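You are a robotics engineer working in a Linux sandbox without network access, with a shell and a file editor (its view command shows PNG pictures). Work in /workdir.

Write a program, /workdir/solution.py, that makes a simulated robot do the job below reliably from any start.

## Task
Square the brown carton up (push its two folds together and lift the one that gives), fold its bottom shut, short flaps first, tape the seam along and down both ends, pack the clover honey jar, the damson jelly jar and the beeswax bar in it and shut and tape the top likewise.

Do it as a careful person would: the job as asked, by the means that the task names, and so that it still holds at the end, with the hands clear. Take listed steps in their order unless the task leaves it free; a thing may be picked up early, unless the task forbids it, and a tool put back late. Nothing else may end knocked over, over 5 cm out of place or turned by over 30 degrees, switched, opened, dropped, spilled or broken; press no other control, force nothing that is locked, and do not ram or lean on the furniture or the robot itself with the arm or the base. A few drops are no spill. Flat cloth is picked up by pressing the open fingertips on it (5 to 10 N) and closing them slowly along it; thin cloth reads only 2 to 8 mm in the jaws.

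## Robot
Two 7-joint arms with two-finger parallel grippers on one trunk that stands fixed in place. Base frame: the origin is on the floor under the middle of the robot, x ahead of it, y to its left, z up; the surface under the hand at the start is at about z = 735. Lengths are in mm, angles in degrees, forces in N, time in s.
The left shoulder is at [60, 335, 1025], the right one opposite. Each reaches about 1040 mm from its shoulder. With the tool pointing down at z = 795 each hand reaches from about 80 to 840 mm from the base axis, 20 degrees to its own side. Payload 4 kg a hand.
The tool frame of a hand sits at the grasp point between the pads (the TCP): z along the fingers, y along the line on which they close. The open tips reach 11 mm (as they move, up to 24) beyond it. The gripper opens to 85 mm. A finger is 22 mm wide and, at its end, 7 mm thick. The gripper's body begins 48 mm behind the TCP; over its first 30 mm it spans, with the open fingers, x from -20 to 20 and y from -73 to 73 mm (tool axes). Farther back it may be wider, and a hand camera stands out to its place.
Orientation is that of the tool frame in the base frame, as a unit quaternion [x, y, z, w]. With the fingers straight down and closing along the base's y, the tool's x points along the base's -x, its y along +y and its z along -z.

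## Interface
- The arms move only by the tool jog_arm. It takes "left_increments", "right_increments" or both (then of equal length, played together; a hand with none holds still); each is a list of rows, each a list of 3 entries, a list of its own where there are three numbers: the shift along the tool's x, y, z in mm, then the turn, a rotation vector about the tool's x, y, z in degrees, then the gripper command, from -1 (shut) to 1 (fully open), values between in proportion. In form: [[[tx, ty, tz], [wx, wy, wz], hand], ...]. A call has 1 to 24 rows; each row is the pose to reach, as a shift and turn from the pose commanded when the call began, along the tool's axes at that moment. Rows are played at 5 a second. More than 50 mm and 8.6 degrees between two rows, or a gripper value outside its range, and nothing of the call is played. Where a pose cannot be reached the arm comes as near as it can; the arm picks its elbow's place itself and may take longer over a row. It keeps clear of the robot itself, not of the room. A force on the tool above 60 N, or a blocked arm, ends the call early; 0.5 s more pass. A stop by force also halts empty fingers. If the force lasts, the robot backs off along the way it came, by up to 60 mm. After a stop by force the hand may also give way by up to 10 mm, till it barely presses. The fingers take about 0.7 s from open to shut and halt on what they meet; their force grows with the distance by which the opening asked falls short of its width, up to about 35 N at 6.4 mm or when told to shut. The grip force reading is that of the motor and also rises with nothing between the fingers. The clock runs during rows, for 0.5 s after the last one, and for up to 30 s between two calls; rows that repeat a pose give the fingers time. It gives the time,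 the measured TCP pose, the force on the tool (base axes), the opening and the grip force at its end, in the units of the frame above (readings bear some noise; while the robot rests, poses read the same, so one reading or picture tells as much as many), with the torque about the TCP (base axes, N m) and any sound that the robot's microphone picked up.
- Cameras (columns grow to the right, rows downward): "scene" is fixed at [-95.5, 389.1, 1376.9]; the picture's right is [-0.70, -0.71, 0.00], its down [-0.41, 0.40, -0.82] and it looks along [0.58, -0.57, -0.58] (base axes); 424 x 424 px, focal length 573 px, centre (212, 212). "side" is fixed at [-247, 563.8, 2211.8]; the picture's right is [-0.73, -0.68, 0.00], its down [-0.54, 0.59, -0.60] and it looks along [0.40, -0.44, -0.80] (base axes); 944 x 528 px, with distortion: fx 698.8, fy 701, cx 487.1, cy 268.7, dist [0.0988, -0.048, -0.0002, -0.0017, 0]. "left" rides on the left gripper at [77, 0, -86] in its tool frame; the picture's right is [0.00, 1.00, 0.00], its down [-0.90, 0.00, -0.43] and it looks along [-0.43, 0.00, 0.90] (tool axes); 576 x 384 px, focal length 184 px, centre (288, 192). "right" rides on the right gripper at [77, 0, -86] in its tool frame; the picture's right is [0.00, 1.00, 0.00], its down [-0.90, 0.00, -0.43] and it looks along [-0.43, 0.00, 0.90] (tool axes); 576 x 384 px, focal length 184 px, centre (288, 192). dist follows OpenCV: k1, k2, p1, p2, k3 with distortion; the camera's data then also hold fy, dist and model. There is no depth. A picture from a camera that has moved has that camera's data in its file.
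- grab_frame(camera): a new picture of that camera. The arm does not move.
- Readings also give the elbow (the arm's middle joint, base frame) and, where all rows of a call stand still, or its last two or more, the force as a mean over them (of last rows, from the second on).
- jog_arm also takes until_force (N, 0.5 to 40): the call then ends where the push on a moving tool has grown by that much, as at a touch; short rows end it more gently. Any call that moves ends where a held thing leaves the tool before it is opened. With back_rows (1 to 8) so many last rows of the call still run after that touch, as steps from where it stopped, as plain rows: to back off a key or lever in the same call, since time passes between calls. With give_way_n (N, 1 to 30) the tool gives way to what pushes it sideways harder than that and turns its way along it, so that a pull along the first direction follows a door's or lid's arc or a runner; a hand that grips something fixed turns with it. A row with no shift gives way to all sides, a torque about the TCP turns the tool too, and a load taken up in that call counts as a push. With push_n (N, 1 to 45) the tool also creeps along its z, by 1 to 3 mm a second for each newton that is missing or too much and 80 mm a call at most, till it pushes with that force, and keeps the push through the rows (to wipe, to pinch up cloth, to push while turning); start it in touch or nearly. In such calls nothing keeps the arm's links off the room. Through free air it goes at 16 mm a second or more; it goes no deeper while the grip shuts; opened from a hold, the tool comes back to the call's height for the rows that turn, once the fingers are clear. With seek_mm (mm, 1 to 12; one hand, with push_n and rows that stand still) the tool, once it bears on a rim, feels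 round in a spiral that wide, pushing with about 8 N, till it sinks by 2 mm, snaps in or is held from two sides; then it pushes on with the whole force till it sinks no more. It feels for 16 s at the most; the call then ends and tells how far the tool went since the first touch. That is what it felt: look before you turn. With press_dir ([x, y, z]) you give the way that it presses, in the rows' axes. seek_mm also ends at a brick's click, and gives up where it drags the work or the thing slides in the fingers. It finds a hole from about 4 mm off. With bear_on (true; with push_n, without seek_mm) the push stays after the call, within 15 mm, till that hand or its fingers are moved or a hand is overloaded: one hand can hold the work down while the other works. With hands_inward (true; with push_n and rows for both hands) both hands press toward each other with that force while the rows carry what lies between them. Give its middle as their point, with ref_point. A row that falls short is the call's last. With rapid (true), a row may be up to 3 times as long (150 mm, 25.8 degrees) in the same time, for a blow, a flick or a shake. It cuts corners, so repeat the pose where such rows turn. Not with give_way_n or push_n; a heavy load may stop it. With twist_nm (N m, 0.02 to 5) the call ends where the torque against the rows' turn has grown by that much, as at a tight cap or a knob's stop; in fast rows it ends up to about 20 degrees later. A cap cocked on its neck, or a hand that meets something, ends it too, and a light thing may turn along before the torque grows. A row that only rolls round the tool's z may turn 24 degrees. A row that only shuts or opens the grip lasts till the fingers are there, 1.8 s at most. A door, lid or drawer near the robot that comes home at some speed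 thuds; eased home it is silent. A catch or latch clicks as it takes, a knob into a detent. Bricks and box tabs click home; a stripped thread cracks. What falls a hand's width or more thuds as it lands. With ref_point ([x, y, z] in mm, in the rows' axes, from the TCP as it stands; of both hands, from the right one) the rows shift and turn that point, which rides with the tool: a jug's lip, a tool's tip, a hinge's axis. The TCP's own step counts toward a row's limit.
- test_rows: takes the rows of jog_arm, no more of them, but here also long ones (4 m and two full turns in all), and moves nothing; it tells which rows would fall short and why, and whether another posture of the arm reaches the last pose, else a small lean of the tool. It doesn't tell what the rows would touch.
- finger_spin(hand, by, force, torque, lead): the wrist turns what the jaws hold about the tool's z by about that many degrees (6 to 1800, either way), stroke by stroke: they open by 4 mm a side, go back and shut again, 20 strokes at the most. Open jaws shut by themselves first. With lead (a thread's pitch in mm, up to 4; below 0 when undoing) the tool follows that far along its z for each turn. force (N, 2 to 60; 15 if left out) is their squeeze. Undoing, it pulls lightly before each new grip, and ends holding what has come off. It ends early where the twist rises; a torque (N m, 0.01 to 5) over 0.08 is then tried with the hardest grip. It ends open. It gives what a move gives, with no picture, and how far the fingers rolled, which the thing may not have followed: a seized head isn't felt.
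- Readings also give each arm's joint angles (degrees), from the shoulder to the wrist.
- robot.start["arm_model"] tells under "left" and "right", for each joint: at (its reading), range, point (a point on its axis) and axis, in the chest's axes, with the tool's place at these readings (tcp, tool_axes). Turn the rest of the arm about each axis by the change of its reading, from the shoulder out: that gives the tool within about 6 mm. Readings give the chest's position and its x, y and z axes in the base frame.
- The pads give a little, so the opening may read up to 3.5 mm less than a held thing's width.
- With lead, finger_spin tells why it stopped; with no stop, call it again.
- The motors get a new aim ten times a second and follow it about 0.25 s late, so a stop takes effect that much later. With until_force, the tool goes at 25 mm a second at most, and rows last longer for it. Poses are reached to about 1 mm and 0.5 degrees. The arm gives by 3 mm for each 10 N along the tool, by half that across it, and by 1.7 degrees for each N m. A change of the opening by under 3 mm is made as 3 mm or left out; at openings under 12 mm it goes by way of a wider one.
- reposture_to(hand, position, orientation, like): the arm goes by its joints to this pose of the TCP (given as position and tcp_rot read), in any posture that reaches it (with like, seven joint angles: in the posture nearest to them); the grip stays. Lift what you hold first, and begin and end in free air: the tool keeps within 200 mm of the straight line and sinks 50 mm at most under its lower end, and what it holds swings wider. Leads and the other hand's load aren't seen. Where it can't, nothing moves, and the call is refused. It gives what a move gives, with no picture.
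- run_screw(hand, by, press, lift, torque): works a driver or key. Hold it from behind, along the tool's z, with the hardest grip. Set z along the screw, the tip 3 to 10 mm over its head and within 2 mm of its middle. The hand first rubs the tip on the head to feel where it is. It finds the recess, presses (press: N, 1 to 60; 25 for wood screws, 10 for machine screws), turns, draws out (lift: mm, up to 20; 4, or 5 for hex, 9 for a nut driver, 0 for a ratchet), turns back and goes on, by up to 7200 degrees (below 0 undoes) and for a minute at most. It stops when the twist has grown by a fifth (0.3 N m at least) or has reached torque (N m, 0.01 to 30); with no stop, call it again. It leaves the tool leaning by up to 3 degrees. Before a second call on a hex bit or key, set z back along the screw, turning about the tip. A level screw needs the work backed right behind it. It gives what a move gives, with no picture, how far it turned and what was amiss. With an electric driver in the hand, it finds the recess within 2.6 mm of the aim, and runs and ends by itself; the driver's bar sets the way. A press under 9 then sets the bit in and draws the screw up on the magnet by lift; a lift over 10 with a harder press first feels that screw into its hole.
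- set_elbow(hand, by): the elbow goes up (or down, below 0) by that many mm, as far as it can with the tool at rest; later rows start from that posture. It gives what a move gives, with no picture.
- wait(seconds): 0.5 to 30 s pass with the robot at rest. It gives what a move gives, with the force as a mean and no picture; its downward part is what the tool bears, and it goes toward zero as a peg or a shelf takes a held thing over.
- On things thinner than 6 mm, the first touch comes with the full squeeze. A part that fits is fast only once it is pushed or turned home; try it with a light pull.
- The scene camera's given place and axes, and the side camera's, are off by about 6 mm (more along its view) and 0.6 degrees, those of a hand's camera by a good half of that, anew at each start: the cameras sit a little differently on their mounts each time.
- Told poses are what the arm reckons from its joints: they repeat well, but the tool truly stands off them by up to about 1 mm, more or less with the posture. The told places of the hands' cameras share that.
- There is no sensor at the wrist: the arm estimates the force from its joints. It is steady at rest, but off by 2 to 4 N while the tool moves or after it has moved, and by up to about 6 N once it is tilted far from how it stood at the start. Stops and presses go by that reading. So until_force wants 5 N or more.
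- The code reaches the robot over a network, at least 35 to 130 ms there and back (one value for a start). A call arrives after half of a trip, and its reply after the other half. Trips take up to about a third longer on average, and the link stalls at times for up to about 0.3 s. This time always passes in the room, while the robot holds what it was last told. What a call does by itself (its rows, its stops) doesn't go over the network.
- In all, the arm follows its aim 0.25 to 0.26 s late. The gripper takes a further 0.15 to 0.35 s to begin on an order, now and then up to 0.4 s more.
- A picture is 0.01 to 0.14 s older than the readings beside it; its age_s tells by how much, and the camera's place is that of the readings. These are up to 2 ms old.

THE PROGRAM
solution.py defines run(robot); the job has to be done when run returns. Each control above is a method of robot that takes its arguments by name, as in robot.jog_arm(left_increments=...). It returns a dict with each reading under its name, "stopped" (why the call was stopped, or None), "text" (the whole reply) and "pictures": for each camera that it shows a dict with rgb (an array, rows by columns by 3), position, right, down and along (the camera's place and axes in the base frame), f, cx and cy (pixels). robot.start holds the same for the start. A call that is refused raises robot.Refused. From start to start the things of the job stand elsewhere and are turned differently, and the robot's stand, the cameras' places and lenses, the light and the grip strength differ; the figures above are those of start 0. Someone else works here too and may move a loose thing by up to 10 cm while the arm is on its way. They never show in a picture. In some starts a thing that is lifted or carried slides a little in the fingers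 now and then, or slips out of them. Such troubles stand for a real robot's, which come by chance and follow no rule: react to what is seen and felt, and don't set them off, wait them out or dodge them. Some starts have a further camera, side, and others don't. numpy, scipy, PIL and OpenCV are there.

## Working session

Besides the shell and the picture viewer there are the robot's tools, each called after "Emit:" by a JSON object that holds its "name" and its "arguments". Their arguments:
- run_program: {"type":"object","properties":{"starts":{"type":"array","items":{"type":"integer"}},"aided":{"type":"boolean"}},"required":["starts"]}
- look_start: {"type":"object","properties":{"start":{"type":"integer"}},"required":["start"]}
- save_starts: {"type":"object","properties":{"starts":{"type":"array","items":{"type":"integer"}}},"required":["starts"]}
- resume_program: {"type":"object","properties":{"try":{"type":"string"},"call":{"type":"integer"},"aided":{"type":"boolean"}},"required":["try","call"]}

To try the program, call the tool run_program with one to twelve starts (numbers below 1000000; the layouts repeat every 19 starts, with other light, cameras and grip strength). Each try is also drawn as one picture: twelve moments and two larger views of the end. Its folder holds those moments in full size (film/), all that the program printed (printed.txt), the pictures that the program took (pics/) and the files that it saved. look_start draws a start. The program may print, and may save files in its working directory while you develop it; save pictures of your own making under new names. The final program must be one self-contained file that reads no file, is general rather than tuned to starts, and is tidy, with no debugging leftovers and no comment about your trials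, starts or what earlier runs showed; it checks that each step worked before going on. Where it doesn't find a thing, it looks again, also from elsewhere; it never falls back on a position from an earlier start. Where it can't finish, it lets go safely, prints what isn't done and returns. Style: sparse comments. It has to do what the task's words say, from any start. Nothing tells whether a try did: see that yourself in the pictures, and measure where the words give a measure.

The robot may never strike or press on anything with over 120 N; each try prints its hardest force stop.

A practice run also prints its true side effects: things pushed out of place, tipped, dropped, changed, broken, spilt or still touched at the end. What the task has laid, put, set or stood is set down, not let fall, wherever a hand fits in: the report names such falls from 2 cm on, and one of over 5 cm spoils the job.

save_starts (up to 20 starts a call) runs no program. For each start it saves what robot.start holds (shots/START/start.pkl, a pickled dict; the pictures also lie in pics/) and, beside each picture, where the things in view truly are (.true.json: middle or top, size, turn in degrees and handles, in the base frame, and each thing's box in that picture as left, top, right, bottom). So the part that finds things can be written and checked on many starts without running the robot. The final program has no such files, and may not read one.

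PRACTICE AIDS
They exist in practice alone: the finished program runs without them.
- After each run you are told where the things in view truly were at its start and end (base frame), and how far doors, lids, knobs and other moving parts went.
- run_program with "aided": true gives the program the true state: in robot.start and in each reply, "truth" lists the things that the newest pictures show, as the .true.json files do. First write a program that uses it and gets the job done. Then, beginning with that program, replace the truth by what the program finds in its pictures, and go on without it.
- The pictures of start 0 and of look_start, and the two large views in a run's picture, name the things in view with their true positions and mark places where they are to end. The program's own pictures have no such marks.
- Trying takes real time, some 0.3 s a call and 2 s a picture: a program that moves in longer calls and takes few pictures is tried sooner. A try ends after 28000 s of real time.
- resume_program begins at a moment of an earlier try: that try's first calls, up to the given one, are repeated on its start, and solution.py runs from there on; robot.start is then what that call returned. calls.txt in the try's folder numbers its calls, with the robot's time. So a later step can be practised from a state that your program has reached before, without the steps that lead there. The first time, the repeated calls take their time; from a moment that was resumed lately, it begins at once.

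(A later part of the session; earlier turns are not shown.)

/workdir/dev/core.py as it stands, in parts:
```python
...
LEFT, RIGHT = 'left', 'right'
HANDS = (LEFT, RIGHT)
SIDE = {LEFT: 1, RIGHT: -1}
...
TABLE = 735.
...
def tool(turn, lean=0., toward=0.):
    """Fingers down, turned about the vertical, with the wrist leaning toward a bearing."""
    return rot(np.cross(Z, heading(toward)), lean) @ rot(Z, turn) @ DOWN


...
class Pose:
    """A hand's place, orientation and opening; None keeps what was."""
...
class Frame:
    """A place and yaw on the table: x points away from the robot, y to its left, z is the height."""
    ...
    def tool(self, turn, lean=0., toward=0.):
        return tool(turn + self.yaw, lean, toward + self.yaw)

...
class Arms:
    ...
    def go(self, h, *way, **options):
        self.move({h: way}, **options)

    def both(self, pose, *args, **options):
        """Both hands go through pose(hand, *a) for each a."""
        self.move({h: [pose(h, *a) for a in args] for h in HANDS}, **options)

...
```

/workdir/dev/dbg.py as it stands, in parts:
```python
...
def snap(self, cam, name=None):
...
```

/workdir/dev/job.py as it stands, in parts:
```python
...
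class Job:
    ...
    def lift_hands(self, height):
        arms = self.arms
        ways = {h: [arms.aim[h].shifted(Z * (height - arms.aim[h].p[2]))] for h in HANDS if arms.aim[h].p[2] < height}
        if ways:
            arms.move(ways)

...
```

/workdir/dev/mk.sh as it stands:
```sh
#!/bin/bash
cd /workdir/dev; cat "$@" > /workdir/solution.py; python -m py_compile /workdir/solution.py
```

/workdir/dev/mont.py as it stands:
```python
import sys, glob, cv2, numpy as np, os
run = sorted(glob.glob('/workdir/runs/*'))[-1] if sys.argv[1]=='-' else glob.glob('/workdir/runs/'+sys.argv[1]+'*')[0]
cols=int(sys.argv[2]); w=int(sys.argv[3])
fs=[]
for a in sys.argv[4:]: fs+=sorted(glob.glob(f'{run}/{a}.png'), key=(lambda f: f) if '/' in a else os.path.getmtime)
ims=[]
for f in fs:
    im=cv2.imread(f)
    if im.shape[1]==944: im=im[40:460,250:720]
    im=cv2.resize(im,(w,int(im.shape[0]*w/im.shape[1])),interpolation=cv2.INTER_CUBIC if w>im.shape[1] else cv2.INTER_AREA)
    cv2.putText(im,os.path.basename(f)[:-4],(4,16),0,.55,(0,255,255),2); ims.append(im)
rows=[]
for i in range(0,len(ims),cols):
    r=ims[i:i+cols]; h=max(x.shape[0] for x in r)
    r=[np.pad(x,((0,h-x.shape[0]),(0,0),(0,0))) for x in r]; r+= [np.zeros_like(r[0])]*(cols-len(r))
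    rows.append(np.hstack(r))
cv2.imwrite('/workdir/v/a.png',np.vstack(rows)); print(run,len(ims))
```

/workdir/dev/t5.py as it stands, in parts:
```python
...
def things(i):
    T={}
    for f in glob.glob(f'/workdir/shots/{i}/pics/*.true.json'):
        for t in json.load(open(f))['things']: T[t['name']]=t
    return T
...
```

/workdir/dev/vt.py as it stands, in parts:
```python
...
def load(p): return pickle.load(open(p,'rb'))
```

View /workdir/v/layouts.png

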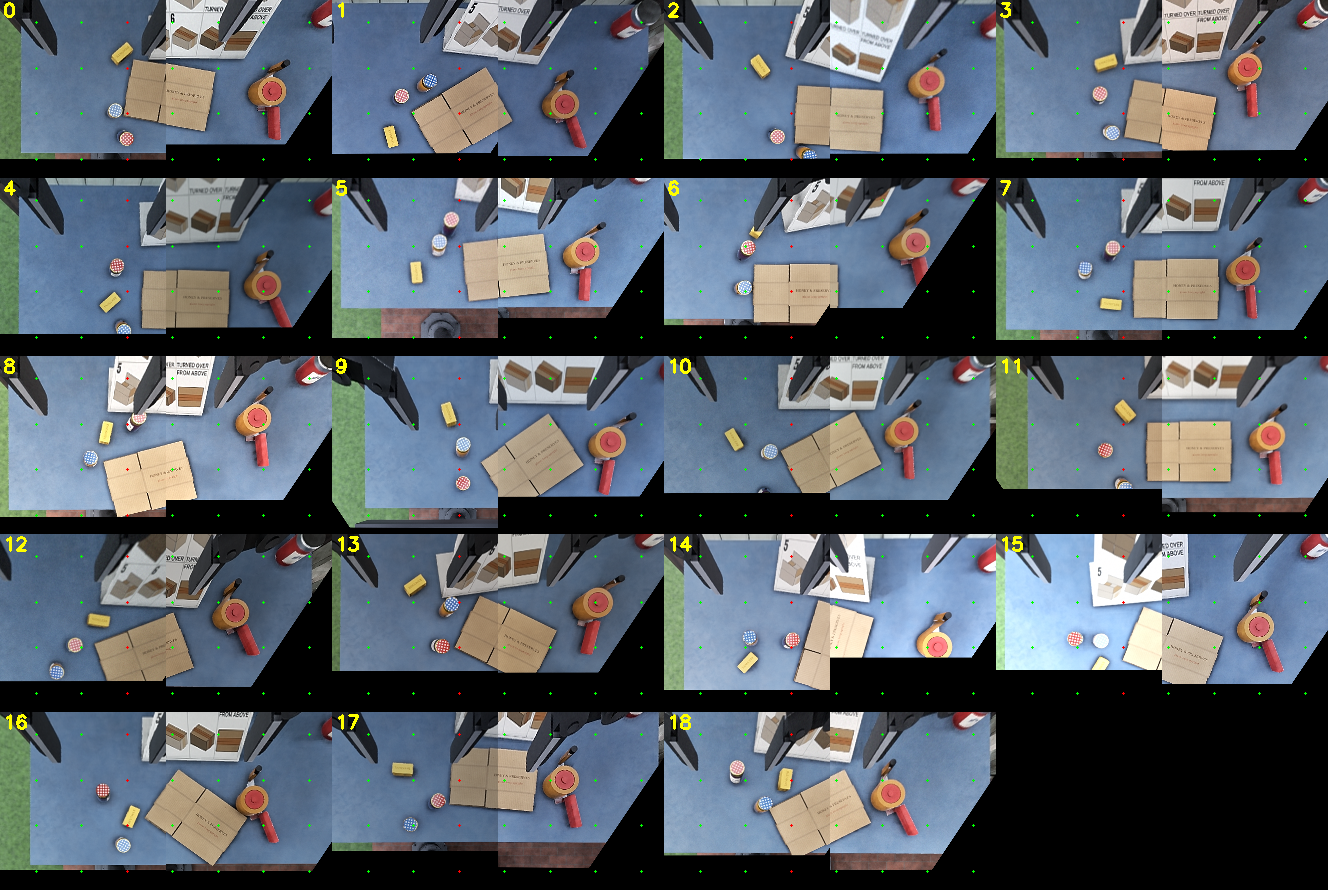

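```bash
cd /workdir/dev; cat > t12.py <<'E'
from vt import *
from t5 import things
for i in range(19):
    S=load(f'/workdir/shots/{i}/start.pkl')
    T=things(i)
    print(i,[ (k,p['rgb'].shape[:2],p['f'],p.get('model'),p.get('dist')) if k!='side' else (k,p.get('model')) for k,p in S['pictures'].items()], {k[:8]:t.get('size') for k,t in T.items() if k.endswith(('jar','bar','gun','brown carton'))} if i<4 else '')
print(S.keys()); print(things(12))
E
python3 t12.py | cut -c1-3500; cat ../shots/12/pics/000_left.json
```

```text
0 [('scene', (424, 424), 573.0, None, None), ('right', (384, 576), 184.5, None, None), ('left', (384, 576), 184.5, None, None), ('side', 'radial')] {'brown ca': [220.0, 101.0, 4.0], 'clover h': [54.0, 54.0, 66.0], 'damson j': [54.0, 54.0, 66.0], 'beeswax ': [85.0, 42.0, 24.0]}
1 [('scene', (424, 424), 406.6, None, None), ('right', (384, 576), 184.5, None, None), ('left', (384, 576), 184.5, None, None), ('side', 'radial')] {'brown ca': [220.0, 101.0, 4.0], 'clover h': [54.0, 54.0, 66.0], 'damson j': [54.0, 54.0, 66.0], 'beeswax ': [85.0, 42.0, 24.0]}
2 [('scene', (424, 424), 566.1, None, None), ('right', (384, 576), 184.5, None, None), ('left', (384, 576), 184.5, None, None), ('side', 'radial')] {'brown ca': [220.0, 101.0, 4.0], 'clover h': [54.0, 54.0, 66.0], 'damson j': [54.0, 54.0, 66.0], 'beeswax ': [85.0, 42.0, 24.0]}
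3 [('scene', (424, 424), 491.9, None, None), ('right', (384, 576), 184.5, None, None), ('left', (384, 576), 184.5, None, None), ('side', 'radial')] {'brown ca': [220.0, 101.0, 4.0], 'clover h': [54.0, 54.0, 66.0], 'damson j': [54.0, 54.0, 66.0], 'beeswax ': [85.0, 42.0, 24.0]}
4 [('scene', (424, 424), 479.0, None, None), ('right', (384, 576), 184.5, None, None), ('left', (384, 576), 184.5, None, None), ('side', 'radial')] 
5 [('scene', (424, 424), 428.4, None, None), ('right', (384, 576), 184.5, None, None), ('left', (384, 576), 184.5, None, None), ('side', 'radial')] 
6 [('scene', (424, 424), 362.9, None, None), ('right', (384, 576), 184.5, None, None), ('left', (384, 576), 184.5, None, None), ('side', 'radial')] 
7 [('scene', (424, 424), 479.8, None, None), ('right', (384, 576), 184.5, None, None), ('left', (384, 576), 184.5, None, None), ('side', 'radial')] 
8 [('scene', (424, 424), 511.2, None, None), ('right', (384, 576), 184.5, None, None), ('left', (384, 576), 184.5, None, None), ('side', 'radial')] 
9 [('scene', (424, 424), 531.2, None, None), ('right', (384, 576), 184.5, None, None), ('left', (384, 576), 184.5, None, None), ('side', 'radial')] 
10 [('scene', (424, 424), 504.9, None, None), ('right', (384, 576), 184.5, None, None), ('left', (384, 576), 184.5, None, None), ('side', 'radial')] 
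11 [('scene', (424, 424), 582.5, None, None), ('right', (384, 576), 184.5, None, None), ('left', (384, 576), 184.5, None, None), ('side', 'radial')] 
12 [('scene', (424, 424), 383.5, None, None), ('right', (384, 576), 184.5, None, None), ('left', (384, 576), 184.5, None, None), ('side', 'radial')] 
13 [('scene', (424, 424), 582.5, None, None), ('right', (384, 576), 184.5, None, None), ('left', (384, 576), 184.5, None, None), ('side', 'radial')] 
14 [('scene', (424, 424), 378.0, None, None), ('right', (384, 576), 184.5, None, None), ('left', (384, 576), 184.5, None, None), ('side', 'radial')] 
15 [('scene', (424, 424), 512.5, None, None), ('right', (384, 576), 184.5, None, None), ('left', (384, 576), 184.5, None, None), ('side', 'radial')] 
16 [('scene', (424, 424), 503.8, None, None), ('right', (384, 576), 184.5, None, None), ('left', (384, 576), 184.5, None, None), ('side', 'radial')] 
17 [('scene', (424, 424), 452.5, None, None), ('right', (384, 576), 184.5, None, None), ('left', (384, 576), 184.5, None, None), ('side', 'radial')] 
18 [('scene', (424, 424), 411.3, None, None), ('right', (384, 576), 184.5, None, None), ('left', (384, 576), 184.5, None, None), ('side', 'radial')] 
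dict_keys(['stopped', 'text', 'clock', 'left_position', 'left_tcp_rot', 'left_force', 'left_torque', 'left_finger_gap', 'left_grip_force', 'left_joint angles', 'left_elbow', 'right_position', 'right_tcp_rot', 'right_force', 'right_torque', 'right_finger_gap', 'right_grip_force', 'right_joint angles', 'right_elbow', 'chest position', 'chest axes', 'pictures', 'arm_model'])
{'brown carton': {'name': 'brown carton', 'centre': [343.0, 0.0, 737.0], 'size': [220.0, 101.0, 4.0], 'yaw': -69.0, 'tilt': 0, 'foot_top_z': [735.0, 738.0], 'box': [114, 0, 183, 102]}, 'clover honey jar': {'name': 'clover honey jar', 'centre': [313.0, 308.0, 768.0], 'size': [54.0, 54.0, 66.0], 'yaw': 173.0, 'tilt': 0, 'foot_top_z': [735.0, 801.0], 'box': [265, 7, 302, 62]}, 'brown carton inside': {'name': 'brown carton inside', 'top': [302.0, -17.0, 813.0], 'size': [208.0, 138.0], 'yaw': -69.0}, 'damson jelly jar': {'name': 'damson jelly jar', 'centre': [414.0, 241.0, 768.0], 'size': [54.0, 54.0, 66.0], 'yaw': -74.0, 'tilt': 0, 'foot_top_z': [735.0, 801.0], 'box': [228, 89, 264, 124]}, 'beeswax bar': {'name': 'beeswax bar', 'centre': [520.0, 132.0, 747.0], 'size': [85.0, 42.0, 24.0], 'yaw': 82.0, 'tilt': 0, 'foot_top_z': [735.0, 759.0], 'box': [181, 146, 225, 172]}, 'brown carton back top flap': {'name': 'brown carton back top flap', 'centre': [480.0, -108.0, 746.0], 'handles': [[508.0, -98.0, 746.0]], 'moves': 'turns', 'axis': [-0.36, 0.93, 0.0], 'pivot': [445.0, -122.0, 746.0], 'now': 0.0, 'shut_open': [90.0, 0.0], 'box': [34, 101, 141, 173]}, 'brown carton back wall': {'name': 'brown carton back wall', 'centre': [397.0, -140.0, 746.0], 'moves': 'turns', 'axis': [-0.93, -0.36, 0.0], 'pivot': [437.0, -243.0, 744.0], 'now': 178.0, 'shut_open': [90.0, 0.0], 'box': [0, 37, 115, 142]}, 'carton leaflet': {'name':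 'carton leaflet', 'centre': [684.0, -97.0, 868.0], 'size': [420.0, 193.0, 265.0], 'yaw': -92.0, 'tilt': 0, 'foot_top_z': [735.0, 1000.0], 'box': [0, 181, 211, 354]}, 'brown carton front top flap': {'name': 'brown carton front top flap', 'centre': [426.0, 31.0, 737.0], 'handles': [[454.0, 42.0, 737.0]], 'moves': 'turns', 'axis': [0.36, -0.93, 0.0], 'pivot': [391.0, 18.0, 737.0], 'now': 0.0, 'shut_open': [90.0, 0.0], 'box': [115, 71, 204, 148]}, 'brown carton back bottom flap': {'name': 'brown carton back bottom flap', 'centre': [314.0, -172.0, 746.0], 'handles': [[300.0, -216.0, 746.0]], 'moves': 'turns', 'axis': [0.36, -0.93, 0.0], 'pivot': [350.0, -159.0, 746.0], 'now': 0.0, 'shut_open': [90.0, 0.0], 'box': [0, 0, 70, 80]}, 'brown carton left top flap': {'name': 'brown carton left top flap', 'centre': [410.0, 63.0, 743.0], 'handles': [[438.0, 74.0, 743.0]], 'moves': 'turns', 'axis': [-0.36, 0.93, -0.03], 'pivot': [374.0, 49.0, 743.0], 'now': 0.0, 'shut_open': [90.0, 0.0], 'box': [114, 66, 202, 136]}, 'brown carton left wall': {'name': 'brown carton left wall', 'centre': [331.0, 32.0, 743.0], 'moves': 'turns', 'axis': [-0.93, -0.36, 0.0], 'pivot': [358.0, -38.0, 744.0], 'now': 2.0, 'shut_open': [90.0, 0.0], 'box': [73, 0, 181, 98]}, 'brown carton front bottom flap': {'name': 'brown carton front bottom flap', 'centre': [261.0, -32.0, 737.0], 'handles': [[220.0, -10.0, 737.0]], 'moves': 'turns', 'axis': [-0.36, 0.93, 0.0], 'pivot': [296.0, -19.0, 737.0], 'now': 0.0, 'shut_open': [90.0, 0.0], 'box': [44, 0, 72, 38]}, 'brown carton left bottom flap': {'name': 'brown carton left bottom flap', 'centre': [252.0, 2.0, 743.0], 'handles': [[232.0, -31.0, 744.0]], 'moves': 'turns', 'axis': [0.36, -0.93, 0.03], 'pivot': [287.0, 15.0, 743.0], 'now': 0.0, 'shut_open': [90.0, 0.0], 'box':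 [46, 0, 145, 40]}, 'red tape gun': {'name': 'red tape gun', 'centre': [508.0, -447.0, 764.0], 'size': [307.0, 125.0, 58.0], 'yaw': 24.0, 'tilt': 0, 'foot_top_z': [735.0, 793.0], 'handles': [[430.0, -501.0, 764.0]]}}
{"position": [407.0, 318.9, 1143.8], "right": [0.0006, 1.0, 0.0027], "down": [0.9019, -0.0017, 0.4318], "along": [0.4318, 0.0021, -0.9019], "f": 184.5, "cx": 288.0, "cy": 192.0, "age_s": 0.131}
```

```bash
cd /workdir/dev; cat > t12.py <<'E'
from vt import *
for i in range(19):
    S=load(f'/workdir/shots/{i}/start.pkl')
    print(i,*[(np.round(S[h+'_position']).astype(int).tolist(),np.round(S[h+'_joint angles']).astype(int).tolist()) for h in ('left','right')], np.round(S['chest position']))
E
python3 t12.py
cat > s1.py <<'E'


def run(robot):
    j = Job(robot); a = j.arms
    j.lift_hands(1065)
    for k, (x, turn) in enumerate(((417, 0), (470, 90), (523, 180))):
        a.both(lambda h: Pose((x, {LEFT: 130, RIGHT: -390}[h], 1065), tool(SIDE[h] * turn), 85), ())
        for h in HANDS:
            j.snap(h, f's{k}{h}')
    T = j.snap('side', 'side')
    g = T.get('red tape gun')
    if g:
        gun = Frame(*g['centre'][:2], g['yaw'])
        for k, (x, z, turn) in enumerate(((-60, 200, 180), (-60, 200, 90), (60, 200, 0))):
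            a.go(RIGHT, Pose(gun(x, -16, TABLE + z), gun.tool(-turn)))
            j.snap(RIGHT, f'g{k}')
E
./mk.sh core.py job.py dbg.py s1.py
```

```text
0 ([441, 127, 1079], [2, 21, -38, 80, 12, 84, 141]) ([497, -220, 1055], [-23, 32, -63, 80, 28, 86, 141]) [  -0.   -0. 1025.]
1 ([462, 353, 1072], [45, 20, 69, 89, -19, 84, -155]) ([454, -71, 1075], [23, 23, -16, 73, 6, 85, 142]) [  -0.    0. 1025.]
2 ([434, 150, 1055], [-6, 20, -45, 86, 14, 79, 140]) ([465, -281, 1076], [-40, 32, -79, 84, 31, 89, 142]) [  -0.    0. 1025.]
3 ([435, 149, 1053], [-1, 19, -37, 86, 11, 78, 143]) ([475, -264, 1071], [-35, 32, -76, 83, 31, 88, 141]) [   0.    0. 1025.]
4 ([449, 98, 1066], [15, 22, -24, 78, 9, 82, 142]) ([469, -276, 1039], [-39, 37, -82, 89, 36, 86, 137]) [   0.    0. 1025.]
5 ([439, 138, 1080], [0, 20, -38, 81, 12, 84, 142]) ([500, -212, 1017], [-18, 31, -53, 84, 24, 78, 143]) [   0.    0. 1025.]
6 ([473, 332, 1028], [-38, 24, -54, 90, 20, 76, 161]) ([535, -95, 988], [10, 36, -30, 72, 17, 77, 141]) [   0.    0. 1025.]
7 ([425, 177, 1072], [-6, 15, -37, 87, 9, 80, 148]) ([460, -290, 1045], [-43, 37, -85, 90, 36, 87, 138]) [   0.   -0. 1025.]
8 ([431, 160, 1076], [4, 16, -28, 85, 7, 82, 148]) ([491, -233, 1039], [-22, 28, -56, 84, 23, 80, 146]) [  -0.    0. 1025.]
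9 ([376, 16, 1054], [40, 19, -7, 82, 2, 79, 133]) ([492, -389, 996], [27, 25, 51, 93, -20, 72, -152]) [  -0.    0. 1025.]
10 ([513, 182, 1011], [-8, 31, -43, 81, 21, 77, 144]) ([492, -232, 1043], [-26, 32, -66, 83, 29, 84, 141]) [  -0.   -0. 1025.]
11 ([533, 106, 1016], [9, 34, -31, 69, 17, 81, 142]) ([452, -302, 1074], [-46, 33, -85, 87, 33, 90, 142]) [   0.   -0. 1025.]
12 ([485, 320, 1058], [-38, 27, -62, 84, 24, 83, 156]) ([450, -95, 1034], [11, 24, -30, 82, 12, 77, 138]) [   0.   -0. 1025.]
13 ([504, 203, 987], [-11, 30, -43, 86, 21, 72, 146]) ([498, -218, 987], [-18, 31, -51, 88, 25, 73, 143]) [  -0.   -0. 1025.]
14 ([442, 129, 1043], [6, 20, -30, 85, 10, 77, 143]) ([564, -395, 991], [28, 41, 68, 79, -38, 84, -142]) [  -0.    0. 1025.]
15 ([520, 159, 1017], [-3, 32, -40, 77, 20, 79, 143]) ([471, -272, 1051], [-38, 33, -76, 87, 32, 86, 141]) [   0.    0. 1025.]
16 ([452, 86, 1091], [17, 22, -24, 72, 9, 87, 141]) ([441, -318, 1077], [-51, 34, -89, 88, 34, 91, 143]) [  -0.    0. 1025.]
17 ([504, 203, 1012], [-15, 31, -51, 83, 24, 77, 143]) ([445, -116, 1045], [4, 22, -36, 83, 13, 78, 139]) [  -0.   -0. 1025.]
18 ([480, 256, 997], [-34, 39, -77, 92, 39, 80, 133]) ([438, -139, 1062], [-1, 20, -40, 84, 13, 81, 141]) [  -0.   -0. 1025.]
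```

Emit:
{"name": "run_program", "arguments": {"starts": [15,13,14,6,2,17], "aided": true}}

```text
start 15: the program ran to its end; ended at 20 s after 17 calls; force stops 0; side effects: none; picture: runs/046_start15/film.png
truly, at the start (base frame, mm): brown carton middle [428.0, -140.0, 737.0], turned -111.0 degrees; clover honey jar middle [437.0, 109.0, 768.0], turned 63.0 degrees; brown carton inside top [387.0, -124.0, 813.0], turned -111.0 degrees; damson jelly jar middle [444.0, 205.0, 768.0], turned -12.0 degrees; beeswax bar middle [323.0, 107.0, 747.0], turned -31.0 degrees; brown carton back top flap middle [456.0, -312.0, 746.0], turned to 0.0 degrees (shut 90.0, open 0.0); brown carton back wall middle [374.0, -279.0, 746.0], turned to 178.0 degrees (shut 90.0, open 0.0); brown carton right top flap middle [440.0, -343.0, 739.0], turned to -0.0 degrees (shut 90.0, open 0.0); brown carton front top flap middle [511.0, -172.0, 737.0], turned to 0.0 degrees (shut 90.0, open 0.0); brown carton right wall middle [361.0, -312.0, 739.0], turned to 2.0 degrees (shut 90.0, open 0.0); brown carton left top flap middle [520.0, -138.0, 743.0], turned to 0.0 degrees (shut 90.0, open 0.0); carton leaflet middle [701.0, -67.0, 868.0], turned -85.0 degrees; brown carton left wall middle [441.0, -107.0, 743.0], turned to 2.0 degrees (shut 90.0, open 0.0); brown carton back bottom flap middle [291.0, -247.0, 746.0], turned to 0.0 degrees (shut 90.0, open 0.0); brown carton right bottom flap middle [282.0, -281.0, 739.0], turned to -0.0 degrees (shut 90.0, open 0.0); brown carton front bottom flap middle [346.0, -107.0, 737.0], turned to 0.0 degrees (shut 90.0, open 0.0)
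truly, at the end (base frame, mm): brown carton middle [428.0, -140.0, 737.0], turned -111.0 degrees; clover honey jar middle [437.0, 109.0, 768.0], turned 63.0 degrees; brown carton inside top [387.0, -124.0, 813.0], turned -111.0 degrees; damson jelly jar middle [444.0, 205.0, 768.0], turned -12.0 degrees; beeswax bar middle [323.0, 107.0, 747.0], turned -31.0 degrees; red tape gun middle [451.0, -560.0, 764.0], turned 21.0 degrees; brown carton right top flap middle [440.0, -343.0, 739.0], turned to -0.0 degrees (shut 90.0, open 0.0); brown carton back top flap middle [456.0, -312.0, 746.0], turned to 0.0 degrees (shut 90.0, open 0.0); brown carton right wall middle [361.0, -312.0, 739.0], turned to 2.0 degrees (shut 90.0, open 0.0); carton leaflet middle [701.0, -67.0, 868.0], turned -85.0 degrees; brown carton back wall middle [374.0, -279.0, 746.0], turned to 178.0 degrees (shut 90.0, open 0.0); brown carton right bottom flap middle [282.0, -281.0, 739.0], turned to -0.0 degrees (shut 90.0, open 0.0); brown carton left wall middle [441.0, -107.0, 743.0], turned to 2.0 degrees (shut 90.0, open 0.0); brown carton left bottom flap middle [362.0, -76.0, 743.0], turned to 0.0 degrees (shut 90.0, open 0.0); brown carton left top flap middle [520.0, -138.0, 743.0], turned to 0.0 degrees (shut 90.0, open 0.0); brown carton back bottom flap middle [291.0, -247.0, 746.0], turned to 0.0 degrees (shut 90.0, open 0.0)
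truly, parts that move: brown carton back top flap turns from 90 (shut) to 0 (open) degrees: 0 at the start, 0 to 0 on the way, 0 at the end; brown carton back wall turns from 90 (shut) to 0 (open) degrees: 178 at the start, 178 to 178 on the way, 178 at the end; brown carton right top flap turns from 90 (shut) to 0 (open) degrees: -0 at the start, -0 to -0 on the way, -0 at the end; brown carton front top flap turns from 90 (shut) to 0 (open) degrees: 0 at the start, 0 to 0 on the way, 0 at the end; brown carton right wall turns from 90 (shut) to 0 (open) degrees: 2 at the start, 2 to 2 on the way, 2 at the end; brown carton left top flap turns from 90 (shut) to 0 (open) degrees: 0 at the start, 0 to 0 on the way, 0 at the end; brown carton left wall turns from 90 (shut) to 0 (open) degrees: 2 at the start, 2 to 2 on the way, 2 at the end; brown carton back bottom flap turns from 90 (shut) to 0 (open) degrees: 0 at the start, 0 to 0 on the way, 0 at the end

start 13: the program ran to its end; ended at 19 s after 17 calls; force stops 0; side effects: none; picture: runs/046_start13/film.png
truly, at the start (base frame, mm): brown carton middle [472.0, -126.0, 737.0], turned -116.0 degrees; clover honey jar middle [563.0, 66.0, 768.0], turned -37.0 degrees; brown carton inside top [432.0, -106.0, 813.0], turned -116.0 degrees; damson jelly jar middle [414.0, 99.0, 768.0], turned 169.0 degrees; beeswax bar middle [667.0, 196.0, 747.0], turned -54.0 degrees; brown carton back top flap middle [486.0, -300.0, 746.0], turned to 0.0 degrees (shut 90.0, open 0.0); brown carton back wall middle [406.0, -261.0, 746.0], turned to 178.0 degrees (shut 90.0, open 0.0); brown carton front top flap middle [552.0, -165.0, 737.0], turned to 0.0 degrees (shut 90.0, open 0.0); brown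 carton left top flap middle [564.0, -132.0, 743.0], turned to 0.0 degrees (shut 90.0, open 0.0); brown carton right top flap middle [467.0, -330.0, 739.0], turned to -0.0 degrees (shut 90.0, open 0.0); brown carton left wall middle [487.0, -94.0, 743.0], turned to 2.0 degrees (shut 90.0, open 0.0); brown carton back bottom flap middle [326.0, -222.0, 746.0], turned to 0.0 degrees (shut 90.0, open 0.0); brown carton front bottom flap middle [392.0, -87.0, 737.0], turned to 0.0 degrees (shut 90.0, open 0.0); brown carton left bottom flap middle [411.0, -57.0, 743.0], turned to 0.0 degrees (shut 90.0, open 0.0); carton leaflet middle [746.0, -117.0, 868.0], turned -82.0 degrees; red tape gun middle [531.0, -538.0, 764.0], turned -14.0 degrees
truly, at the end (base frame, mm): brown carton middle [472.0, -126.0, 737.0], turned -116.0 degrees; clover honey jar middle [563.0, 66.0, 768.0], turned -37.0 degrees; brown carton inside top [432.0, -106.0, 813.0], turned -116.0 degrees; damson jelly jar middle [414.0, 99.0, 768.0], turned 169.0 degrees; beeswax bar middle [667.0, 196.0, 747.0], turned -54.0 degrees; red tape gun middle [531.0, -538.0, 764.0], turned -14.0 degrees; brown carton right top flap middle [467.0, -330.0, 739.0], turned to -0.0 degrees (shut 90.0, open 0.0); brown carton back top flap middle [486.0, -300.0, 746.0], turned to 0.0 degrees (shut 90.0, open 0.0); brown carton left bottom flap middle [411.0, -57.0, 743.0], turned to 0.0 degrees (shut 90.0, open 0.0); brown carton left wall middle [487.0, -94.0, 743.0], turned to 2.0 degrees (shut 90.0, open 0.0); gift tags tin middle [870.0, -800.0, 770.0], turned -90.0 degrees; brown carton back wall middle [406.0, -261.0, 746.0], turned to 178.0 degrees (shut 90.0, open 0.0); carton leaflet middle [746.0, -117.0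, 868.0], turned -82.0 degrees; brown carton front bottom flap middle [392.0, -87.0, 737.0], turned to 0.0 degrees (shut 90.0, open 0.0); brown carton left top flap middle [564.0, -132.0, 743.0], turned to 0.0 degrees (shut 90.0, open 0.0); brown carton front top flap middle [552.0, -165.0, 737.0], turned to 0.0 degrees (shut 90.0, open 0.0)
truly, parts that move: brown carton back top flap turns from 90 (shut) to 0 (open) degrees: 0 at the start, 0 to 0 on the way, 0 at the end; brown carton back wall turns from 90 (shut) to 0 (open) degrees: 178 at the start, 178 to 178 on the way, 178 at the end; brown carton front top flap turns from 90 (shut) to 0 (open) degrees: 0 at the start, 0 to 0 on the way, 0 at the end; brown carton left top flap turns from 90 (shut) to 0 (open) degrees: 0 at the start, 0 to 0 on the way, 0 at the end; brown carton right top flap turns from 90 (shut) to 0 (open) degrees: -0 at the start, -0 to -0 on the way, -0 at the end; brown carton left wall turns from 90 (shut) to 0 (open) degrees: 2 at the start, 2 to 2 on the way, 2 at the end; brown carton back bottom flap turns from 90 (shut) to 0 (open) degrees: 0 at the start, 0 to 0 on the way, 0 at the end; brown carton front bottom flap turns from 90 (shut) to 0 (open) degrees: 0 at the start, 0 to 0 on the way, 0 at the end

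start 14: the program crashed; ended at 7 s after 5 calls; force stops 0; side effects: none; picture: runs/046_start14/film.png
truly, at the start (base frame, mm): brown carton middle [323.0, -162.0, 737.0], turned -17.0 degrees; clover honey jar middle [436.0, 174.0, 768.0], turned -170.0 degrees; brown carton inside top [310.0, -205.0, 813.0], turned -17.0 degrees; damson jelly jar middle [426.0, 15.0, 768.0], turned -87.0 degrees; beeswax bar middle [337.0, 189.0, 747.0], turned 137.0 degrees; brown carton right bottom flap middle [476.0, -296.0, 739.0], turned to -0.0 degrees (shut 90.0, open 0.0); brown carton back bottom flap middle [441.0, -290.0, 746.0], turned to 0.0 degrees (shut 90.0, open 0.0); brown carton back wall middle [466.0, -205.0, 746.0], turned to 178.0 degrees (shut 90.0, open 0.0); carton leaflet middle [723.0, -143.0, 868.0], turned -97.0 degrees; red tape gun middle [387.0, -609.0, 764.0], turned 11.0 degrees; brown carton right top flap middle [524.0, -133.0, 739.0], turned to -0.0 degrees (shut 90.0, open 0.0); brown carton back top flap middle [492.0, -120.0, 746.0], turned to 0.0 degrees (shut 90.0, open 0.0); brown carton front top flap middle [348.0, -77.0, 737.0], turned to 0.0 degrees (shut 90.0, open 0.0); brown carton left top flap middle [313.0, -71.0, 743.0], turned to 0.0 degrees (shut 90.0, open 0.0); brown carton front bottom flap middle [297.0, -247.0, 737.0], turned to 0.0 degrees (shut 90.0, open 0.0); brown carton left bottom flap middle [265.0, -233.0, 743.0], turned to 0.0 degrees (shut 90.0, open 0.0)
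truly, at the end (base frame, mm): brown carton middle [323.0, -162.0, 737.0], turned -17.0 degrees; clover honey jar middle [436.0, 174.0, 768.0], turned -170.0 degrees; brown carton inside top [310.0, -205.0, 813.0], turned -17.0 degrees; damson jelly jar middle [426.0, 15.0, 768.0], turned -87.0 degrees; beeswax bar middle [337.0, 189.0, 747.0], turned 137.0 degrees; brown carton back bottom flap middle [441.0, -290.0, 746.0], turned to 0.0 degrees (shut 90.0, open 0.0); brown carton right bottom flap middle [476.0, -296.0, 739.0], turned to -0.0 degrees (shut 90.0, open 0.0); brown carton back wall middle [466.0, -205.0, 746.0], turned to 178.0 degrees (shut 90.0, open 0.0); red tape gun middle [387.0, -609.0, 764.0], turned 11.0 degrees; brown carton front bottom flap middle [297.0, -247.0, 737.0], turned to 0.0 degrees (shut 90.0, open 0.0); brown carton left bottom flap middle [265.0, -233.0, 743.0], turned to 0.0 degrees (shut 90.0, open 0.0); brown carton front top flap middle [348.0, -77.0, 737.0], turned to 0.0 degrees (shut 90.0, open 0.0); brown carton back top flap middle [492.0, -120.0, 746.0], turned to 0.0 degrees (shut 90.0, open 0.0); brown carton left top flap middle [313.0, -71.0, 743.0], turned to 0.0 degrees (shut 90.0, open 0.0); brown carton right top flap middle [524.0, -133.0, 739.0], turned to -0.0 degrees (shut 90.0, open 0.0); brown carton left wall middle [289.0, -152.0, 743.0], turned to 2.0 degrees (shut 90.0, open 0.0)
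truly, parts that move: brown carton right bottom flap turns from 90 (shut) to 0 (open) degrees: -0 at the start, -0 to -0 on the way, -0 at the end; brown carton back bottom flap turns from 90 (shut) to 0 (open) degrees: 0 at the start, 0 to 0 on the way, 0 at the end; brown carton back wall turns from 90 (shut) to 0 (open) degrees: 178 at the start, 178 to 178 on the way, 178 at the end; brown carton right top flap turns from 90 (shut) to 0 (open) degrees: -0 at the start, -0 to -0 on the way, -0 at the end; brown carton back top flap turns from 90 (shut) to 0 (open) degrees: 0 at the start, 0 to 0 on the way, 0 at the end; brown carton front top flap turns from 90 (shut) to 0 (open) degrees: 0 at the start, 0 to 0 on the way, 0 at the end; brown carton left top flap turns from 90 (shut) to 0 (open) degrees: 0 at the start, 0 to 0 on the way, 0 at the end; brown carton front bottom flap turns from 90 (shut) to 0 (open) degrees: 0 at the start, 0 to 0 on the way, 0 at the end
   NOTE ['right hand out of reach, approached as far as the arm can: row 10 (row 10: joint 6, 7 at its end (1 is at the shoulder); short by 6.0 mm and 8.0 degrees)']
Traceback (most recent call last):
  File "solution.py", line 616, in run
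    a.both(lambda h: Pose((x, {LEFT: 130, RIGHT: -390}[h], 1065), tool(SIDE[h] * turn), 85), ())
    ~~~~~~^^^^^^^^^^^^^^^^^^^^^^^^^^^^^^^^^^^^^^^^^^^^^^^^^^^^^^^^^^^^^^^^^^^^^^^^^^^^^^^^^^^^^^
  File "solution.py", line 221, in both
    self.move({h: [pose(h, *a) for a in args] for h in HANDS}, **options)
    ~~~~~~~~~^^^^^^^^^^^^^^^^^^^^^^^^^^^^^^^^^^^^^^^^^^^^^^^^^^^^^^^^^^^^
  File "solution.py", line 214, in move
    raise Trouble(stopped)
<run_path>.Trouble: the right hand is out of reach

start 6: the program ran to its end; ended at 18 s after 17 calls; force stops 0; side effects: none; picture: runs/046_start6/film.png
truly, at the start (base frame, mm): brown carton middle [392.0, 60.0, 737.0], turned -90.0 degrees; clover honey jar middle [414.0, 227.0, 768.0], turned 62.0 degrees; brown carton inside top [347.0, 60.0, 813.0], turned -90.0 degrees; damson jelly jar middle [560.0, 214.0, 768.0], turned 101.0 degrees; beeswax bar middle [678.0, 147.0, 747.0], turned -32.0 degrees; brown carton back top flap middle [480.0, -91.0, 746.0], turned to 0.0 degrees (shut 90.0, open 0.0); brown carton back wall middle [391.0, -90.0, 746.0], turned to 178.0 degrees (shut 90.0, open 0.0); brown carton right wall middle [391.0, -126.0, 739.0], turned to 2.0 degrees (shut 90.0, open 0.0); brown carton front top flap middle [481.0, 59.0, 737.0], turned to 0.0 degrees (shut 90.0, open 0.0); carton leaflet middle [792.0, -161.0, 868.0], turned -79.0 degrees; brown carton left top flap middle [477.0, 94.0, 743.0], turned to 0.0 degrees (shut 90.0, open 0.0); brown carton back bottom flap middle [302.0, -90.0, 746.0], turned to 0.0 degrees (shut 90.0, open 0.0); brown carton right bottom flap middle [306.0, -125.0, 739.0], turned to -0.0 degrees (shut 90.0, open 0.0); brown carton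 left wall middle [392.0, 95.0, 743.0], turned to 2.0 degrees (shut 90.0, open 0.0); brown carton front bottom flap middle [303.0, 60.0, 737.0], turned to 0.0 degrees (shut 90.0, open 0.0); brown carton left bottom flap middle [307.0, 95.0, 743.0], turned to 0.0 degrees (shut 90.0, open 0.0)
truly, at the end (base frame, mm): brown carton middle [392.0, 60.0, 737.0], turned -90.0 degrees; clover honey jar middle [414.0, 227.0, 768.0], turned 62.0 degrees; brown carton inside top [347.0, 60.0, 813.0], turned -90.0 degrees; damson jelly jar middle [560.0, 214.0, 768.0], turned 101.0 degrees; beeswax bar middle [678.0, 147.0, 747.0], turned -32.0 degrees; red tape gun middle [562.0, -498.0, 764.0], turned 14.0 degrees; brown carton left top flap middle [477.0, 94.0, 743.0], turned to 0.0 degrees (shut 90.0, open 0.0); brown carton front top flap middle [481.0, 59.0, 737.0], turned to 0.0 degrees (shut 90.0, open 0.0); brown carton left wall middle [392.0, 95.0, 743.0], turned to 2.0 degrees (shut 90.0, open 0.0); gift tags tin middle [870.0, -750.0, 770.0], turned -90.0 degrees; brown carton left bottom flap middle [307.0, 95.0, 743.0], turned to 0.0 degrees (shut 90.0, open 0.0); carton leaflet middle [792.0, -161.0, 868.0], turned -79.0 degrees; brown carton back top flap middle [480.0, -91.0, 746.0], turned to 0.0 degrees (shut 90.0, open 0.0); brown carton front bottom flap middle [303.0, 60.0, 737.0], turned to 0.0 degrees (shut 90.0, open 0.0); brown carton back wall middle [391.0, -90.0, 746.0], turned to 178.0 degrees (shut 90.0, open 0.0); brown carton right top flap middle [476.0, -126.0, 739.0], turned to -0.0 degrees (shut 90.0, open 0.0)
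truly, parts that move: brown carton back top flap turns from 90 (shut) to 0 (open) degrees: 0 at the start, 0 to 0 on the way, 0 at the end; brown carton back wall turns from 90 (shut) to 0 (open) degrees: 178 at the start, 178 to 178 on the way, 178 at the end; brown carton right wall turns from 90 (shut) to 0 (open) degrees: 2 at the start, 2 to 2 on the way, 2 at the end; brown carton front top flap turns from 90 (shut) to 0 (open) degrees: 0 at the start, 0 to 0 on the way, 0 at the end; brown carton left top flap turns from 90 (shut) to 0 (open) degrees: 0 at the start, 0 to 0 on the way, 0 at the end; brown carton back bottom flap turns from 90 (shut) to 0 (open) degrees: 0 at the start, 0 to 0 on the way, 0 at the end; brown carton right bottom flap turns from 90 (shut) to 0 (open) degrees: -0 at the start, -0 to -0 on the way, -0 at the end; brown carton left wall turns from 90 (shut) to 0 (open) degrees: 2 at the start, 2 to 2 on the way, 2 at the end

start 2: the program ran to its end; ended at 18 s after 17 calls; force stops 0; side effects: none; picture: runs/046_start2/film.png
truly, at the start (base frame, mm): brown carton middle [393.0, -129.0, 737.0], turned -93.0 degrees; clover honey jar middle [236.0, -46.0, 768.0], turned 11.0 degrees; brown carton inside top [348.0, -126.0, 813.0], turned -93.0 degrees; damson jelly jar middle [311.0, 73.0, 768.0], turned 42.0 degrees; beeswax bar middle [600.0, 133.0, 747.0], turned 35.0 degrees; brown carton back top flap middle [473.0, -284.0, 746.0], turned to 0.0 degrees (shut 90.0, open 0.0); brown carton back wall middle [384.0, -279.0, 746.0], turned to 178.0 degrees (shut 90.0, open 0.0); carton leaflet middle [692.0, -204.0, 868.0], turned -105.0 degrees; brown carton right wall middle [382.0, -314.0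, 739.0], turned to 2.0 degrees (shut 90.0, open 0.0); brown carton front top flap middle [481.0, -134.0, 737.0], turned to 0.0 degrees (shut 90.0, open 0.0); brown carton back bottom flap middle [296.0, -274.0, 746.0], turned to 0.0 degrees (shut 90.0, open 0.0); brown carton right bottom flap middle [297.0, -309.0, 739.0], turned to -0.0 degrees (shut 90.0, open 0.0); brown carton left top flap middle [479.0, -99.0, 743.0], turned to 0.0 degrees (shut 90.0, open 0.0); brown carton left wall middle [395.0, -94.0, 743.0], turned to 2.0 degrees (shut 90.0, open 0.0); brown carton front bottom flap middle [304.0, -124.0, 737.0], turned to 0.0 degrees (shut 90.0, open 0.0); brown carton left bottom flap middle [310.0, -89.0, 743.0], turned to 0.0 degrees (shut 90.0, open 0.0)
truly, at the end (base frame, mm): brown carton middle [393.0, -129.0, 737.0], turned -93.0 degrees; clover honey jar middle [236.0, -46.0, 768.0], turned 11.0 degrees; brown carton inside top [348.0, -126.0, 813.0], turned -93.0 degrees; damson jelly jar middle [311.0, 73.0, 768.0], turned 42.0 degrees; beeswax bar middle [600.0, 133.0, 747.0], turned 35.0 degrees; red tape gun middle [493.0, -567.0, 764.0], turned 4.0 degrees; brown carton right top flap middle [467.0, -318.0, 739.0], turned to -0.0 degrees (shut 90.0, open 0.0); brown carton back top flap middle [473.0, -284.0, 746.0], turned to 0.0 degrees (shut 90.0, open 0.0); brown carton right wall middle [382.0, -314.0, 739.0], turned to 2.0 degrees (shut 90.0, open 0.0); gift tags tin middle [770.0, -850.0, 770.0], turned -90.0 degrees; brown carton back wall middle [384.0, -279.0, 746.0], turned to 178.0 degrees (shut 90.0, open 0.0); brown carton left top flap middle [479.0, -99.0, 743.0], turned to 0.0 degrees (shut 90.0, open 0.0); brown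 carton left wall middle [395.0, -94.0, 743.0], turned to 2.0 degrees (shut 90.0, open 0.0); carton leaflet middle [692.0, -204.0, 868.0], turned -105.0 degrees; brown carton right bottom flap middle [297.0, -309.0, 739.0], turned to -0.0 degrees (shut 90.0, open 0.0); brown carton front top flap middle [481.0, -134.0, 737.0], turned to 0.0 degrees (shut 90.0, open 0.0)
truly, parts that move: brown carton back top flap turns from 90 (shut) to 0 (open) degrees: 0 at the start, 0 to 0 on the way, 0 at the end; brown carton back wall turns from 90 (shut) to 0 (open) degrees: 178 at the start, 178 to 178 on the way, 178 at the end; brown carton right wall turns from 90 (shut) to 0 (open) degrees: 2 at the start, 2 to 2 on the way, 2 at the end; brown carton front top flap turns from 90 (shut) to 0 (open) degrees: 0 at the start, 0 to 0 on the way, 0 at the end; brown carton back bottom flap turns from 90 (shut) to 0 (open) degrees: 0 at the start, 0 to 0 on the way, 0 at the end; brown carton right bottom flap turns from 90 (shut) to 0 (open) degrees: -0 at the start, -0 to -0 on the way, -0 at the end; brown carton left top flap turns from 90 (shut) to 0 (open) degrees: 0 at the start, 0 to 0 on the way, 0 at the end; brown carton left wall turns from 90 (shut) to 0 (open) degrees: 2 at the start, 2 to 2 on the way, 2 at the end

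start 17: the program ran to its end; ended at 19 s after 17 calls; force stops 0; side effects: none; picture: runs/046_start17/film.png
truly, at the start (base frame, mm): brown carton middle [612.0, -71.0, 737.0], turned -95.0 degrees; clover honey jar middle [412.0, 215.0, 768.0], turned -101.0 degrees; brown carton inside top [568.0, -67.0, 813.0], turned -95.0 degrees; damson jelly jar middle [498.0, 113.0, 768.0], turned 60.0 degrees; beeswax bar middle [643.0, 248.0, 747.0], turned 86.0 degrees; brown carton back bottom flap middle [510.0, -212.0, 746.0], turned to 0.0 degrees (shut 90.0, open 0.0); brown carton front bottom flap middle [524.0, -63.0, 737.0], turned to 0.0 degrees (shut 90.0, open 0.0); brown carton left bottom flap middle [531.0, -28.0, 743.0], turned to 0.0 degrees (shut 90.0, open 0.0); brown carton right bottom flap middle [511.0, -247.0, 739.0], turned to -0.0 degrees (shut 90.0, open 0.0); brown carton back wall middle [599.0, -220.0, 746.0], turned to 178.0 degrees (shut 90.0, open 0.0); brown carton left wall middle [615.0, -36.0, 743.0], turned to 2.0 degrees (shut 90.0, open 0.0); brown carton right wall middle [596.0, -255.0, 739.0], turned to 2.0 degrees (shut 90.0, open 0.0); brown carton back top flap middle [687.0, -228.0, 746.0], turned to 0.0 degrees (shut 90.0, open 0.0); brown carton left top flap middle [700.0, -43.0, 743.0], turned to 0.0 degrees (shut 90.0, open 0.0); brown carton front top flap middle [700.0, -79.0, 737.0], turned to 0.0 degrees (shut 90.0, open 0.0); brown carton right top flap middle [680.0, -263.0, 739.0], turned to -0.0 degrees (shut 90.0, open 0.0)
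truly, at the end (base frame, mm): brown carton middle [612.0, -71.0, 737.0], turned -95.0 degrees; clover honey jar middle [412.0, 215.0, 768.0], turned -101.0 degrees; brown carton inside top [568.0, -67.0, 813.0], turned -95.0 degrees; damson jelly jar middle [498.0, 113.0, 768.0], turned 60.0 degrees; beeswax bar middle [643.0, 248.0, 747.0], turned 86.0 degrees; red tape gun middle [541.0, -433.0, 764.0], turned 13.0 degrees; brown carton right wall middle [596.0, -255.0, 739.0], turned to 2.0 degrees (shut 90.0, open 0.0); brown carton right top flap middle [680.0, -263.0, 739.0], turned to -0.0 degrees (shut 90.0, open 0.0); brown carton right bottom flap middle [511.0, -247.0, 739.0], turned to -0.0 degrees (shut 90.0, open 0.0); brown carton back wall middle [599.0, -220.0, 746.0], turned to 178.0 degrees (shut 90.0, open 0.0); brown carton back top flap middle [687.0, -228.0, 746.0], turned to 0.0 degrees (shut 90.0, open 0.0); brown carton back bottom flap middle [510.0, -212.0, 746.0], turned to 0.0 degrees (shut 90.0, open 0.0); brown carton left bottom flap middle [531.0, -28.0, 743.0], turned to 0.0 degrees (shut 90.0, open 0.0); brown carton left wall middle [615.0, -36.0, 743.0], turned to 2.0 degrees (shut 90.0, open 0.0); brown carton front bottom flap middle [524.0, -63.0, 737.0], turned to 0.0 degrees (shut 90.0, open 0.0); carton leaflet middle [882.0, -196.0, 868.0], turned -96.0 degrees
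truly, parts that move: brown carton back bottom flap turns from 90 (shut) to 0 (open) degrees: 0 at the start, 0 to 0 on the way, 0 at the end; brown carton front bottom flap turns from 90 (shut) to 0 (open) degrees: 0 at the start, 0 to 0 on the way, 0 at the end; brown carton left bottom flap turns from 90 (shut) to 0 (open) degrees: 0 at the start, 0 to 0 on the way, 0 at the end; brown carton right bottom flap turns from 90 (shut) to 0 (open) degrees: -0 at the start, -0 to -0 on the way, -0 at the end; brown carton back wall turns from 90 (shut) to 0 (open) degrees: 178 at the start, 178 to 178 on the way, 178 at the end; brown carton left wall turns from 90 (shut) to 0 (open) degrees: 2 at the start, 2 to 2 on the way, 2 at the end; brown carton right wall turns from 90 (shut) to 0 (open) degrees: 2 at the start, 2 to 2 on the way, 2 at the end; brown carton back top flap turns from 90 (shut) to 0 (open) degrees: 0 at the start, 0 to 0 on the way, 0 at the end
```

```bash
cd /workdir/dev; cat > t12.py <<'E'
from vt import *
import glob
for d in sorted(glob.glob('/workdir/runs/046_*')):
    for f in ('s0left','s1left','s2left','g2'):
        try: L=load(f'{d}/{f}.pkl')['last']
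        except: continue
        print(d[-7:],f,*[(np.round(L[h+'_joint angles']).astype(int).tolist(),np.round(L[h+'_elbow']).astype(int).tolist()) for h in ('left','right')])
E
python3 t12.py; grep -h "^   [lr] " ../runs/044_start7/printed.txt | cut -c1-200 | awk '{print}' | sed 's/lag.*T \[[^]]*\]//' | head -30; python3 mont.py 046_start13 3 460 's0*' 's1*' 's2*' 'g*'
```

```text
start13 s0left ([-4, 19, -47, 86, 14, 81, 137], [194, 348, 1423]) ([-58, 15, -60, 94, 13, 79, 176], [108, -422, 1433])
start13 s1left ([9, 22, -26, 77, 9, 83, 56], [217, 311, 1415]) ([-35, 18, -37, 85, 11, 80, 87], [161, -410, 1425])
start13 s2left ([20, 27, -6, 68, 2, 85, -26], [241, 269, 1400]) ([-20, 23, -19, 75, 7, 83, 1], [212, -391, 1413])
start13 g2 ([20, 27, -6, 68, 3, 85, -25], [241, 270, 1400]) ([-47, 51, -51, 65, 38, 80, 167], [275, -570, 1295])
start14 s0left ([6, 16, -31, 86, 8, 80, 143], [175, 324, 1429]) ([53, 19, 84, 96, -19, 82, -146], [155, -223, 1421])
start15 s0left ([-3, 19, -45, 86, 13, 80, 138], [191, 344, 1425]) ([-67, 30, -88, 94, 30, 86, 157], [129, -520, 1394])
start15 s1left ([10, 22, -24, 77, 9, 82, 56], [216, 308, 1415]) ([-45, 23, -55, 84, 19, 83, 80], [165, -448, 1415])
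start15 s2left ([21, 27, -4, 67, 2, 86, -25], [242, 266, 1399]) ([-27, 25, -31, 75, 13, 83, -3], [211, -414, 1409])
start15 g2 ([21, 27, -4, 67, 2, 86, -25], [242, 266, 1399]) ([-61, 72, -104, 82, 74, 105, 176], [241, -687, 1157])
start17 s0left ([-9, 22, -55, 86, 18, 82, 133], [208, 361, 1417]) ([-57, 15, -60, 94, 13, 79, 175], [109, -421, 1433])
start17 s1left ([6, 24, -32, 77, 12, 83, 54], [225, 320, 1412]) ([-35, 18, -37, 85, 11, 81, 88], [161, -409, 1425])
start17 s2left ([17, 28, -10, 67, 5, 86, -27], [248, 277, 1398]) ([-19, 23, -18, 75, 7, 83, 1], [211, -389, 1413])
start17 g2 ([17, 28, -10, 67, 5, 86, -27], [248, 278, 1398]) ([-38, 51, -59, 71, 42, 80, 175], [310, -536, 1294])
_start2 s0left ([-3, 19, -46, 86, 14, 81, 137], [194, 345, 1424]) ([-67, 31, -89, 93, 31, 86, 156], [133, -527, 1390])
_start2 s1left ([10, 22, -25, 77, 9, 82, 56], [216, 309, 1415]) ([-47, 23, -56, 85, 19, 82, 80], [164, -452, 1414])
_start2 s2left ([20, 27, -5, 67, 2, 86, -25], [242, 267, 1399]) ([-28, 25, -32, 75, 13, 84, -3], [212, -417, 1408])
_start2 g2 ([20, 27, -5, 67, 2, 86, -25], [242, 268, 1399]) ([-57, 58, -74, 71, 54, 87, 175], [244, -631, 1255])
_start6 s0left ([-9, 22, -56, 86, 18, 82, 133], [210, 362, 1417]) ([-57, 15, -60, 94, 13, 79, 176], [108, -421, 1433])
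_start6 s1left ([5, 23, -32, 77, 12, 83, 53], [224, 321, 1412]) ([-35, 18, -37, 85, 11, 80, 87], [160, -409, 1426])
_start6 s2left ([17, 28, -11, 67, 5, 86, -27], [247, 278, 1398]) ([-18, 23, -17, 76, 6, 82, 2], [211, -386, 1414])
_start6 g2 ([17, 28, -11, 67, 5, 86, -27], [247, 278, 1398]) ([-43, 66, -85, 61, 67, 97, 176], [331, -601, 1200])
   l [ 430.8 -219.9  821.9]  85.5 41 69 -52 47 48 80 80 ez 1181.8
   r [ 526.5 -259.6  947.1]  0.0 -38 55 -56 75 5 80 15 ez 1273.0
   l [ 430.7 -219.9  821.6]  85.5 41 69 -52 47 48 80 80 ez 1181.0
   r [ 509.1 -252.   858.8]  0.0 -40 63 -54 82 6 70 20 ez 1218.1
   l [ 434.5 -215.1  858.9]  0.0 17 56 -55 104 121 26 5 ez 1260.9
   r [ 509.3 -252.1  859.4]  0.0 -39 63 -54 82 6 70 20 ez 1217.9
   l [ 411.4 -224.8  986.7]  0.0 17 41 -59 99 78 26 37 ez 1344.9
   r [ 532.7 -240.8  985.9]  0.0 -36 55 -57 70 0 86 13 ez 1269.9
   r [ 406.9 -635.8  764. ]  21.8 -100 63 -47 124 37 -6 46 ez 1217.9
   r [ 546.7 -404.3  946.2]  21.8 -78 84 -107 113 73 56 160 ez 1074.1
   r [ 546.6 -403.5 1001. ]  21.8 -77 79 -113 109 67 60 160 ez 1108.2
   r [ 483.1 -260.  1038.1]  21.8 -70 51 -116 129 82 51 122 ez 1295.9
   r [354.7  28.1 978. ]  21.8 57 45 -46 108 80 102 89 ez 1324.1
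   r [356.9  20.2 975.6]  21.8 56 44 -45 110 79 100 88 ez 1333.0
   r [357.   20.  923.4]  21.8 58 50 -42 111 82 98 81 ez 1299.0
   r [369.8  -8.4 945.3]  21.8 48 40 -48 120 83 88 76 ez 1352.1
   r [ 369.6   -6.1 1059.6]  21.8 30 19 -60 114 72 76 93 ez 1424.1
   l [ 413.7   47.5 1060. ]  0.0 -25 29 -84 97 28 62 3 ez 1395.1
   r [ 407.4 -635.3  884.4]  55.1 65 -52 112 126 29 11 44 ez 1286.0
/workdir/runs/046_start13 9
```

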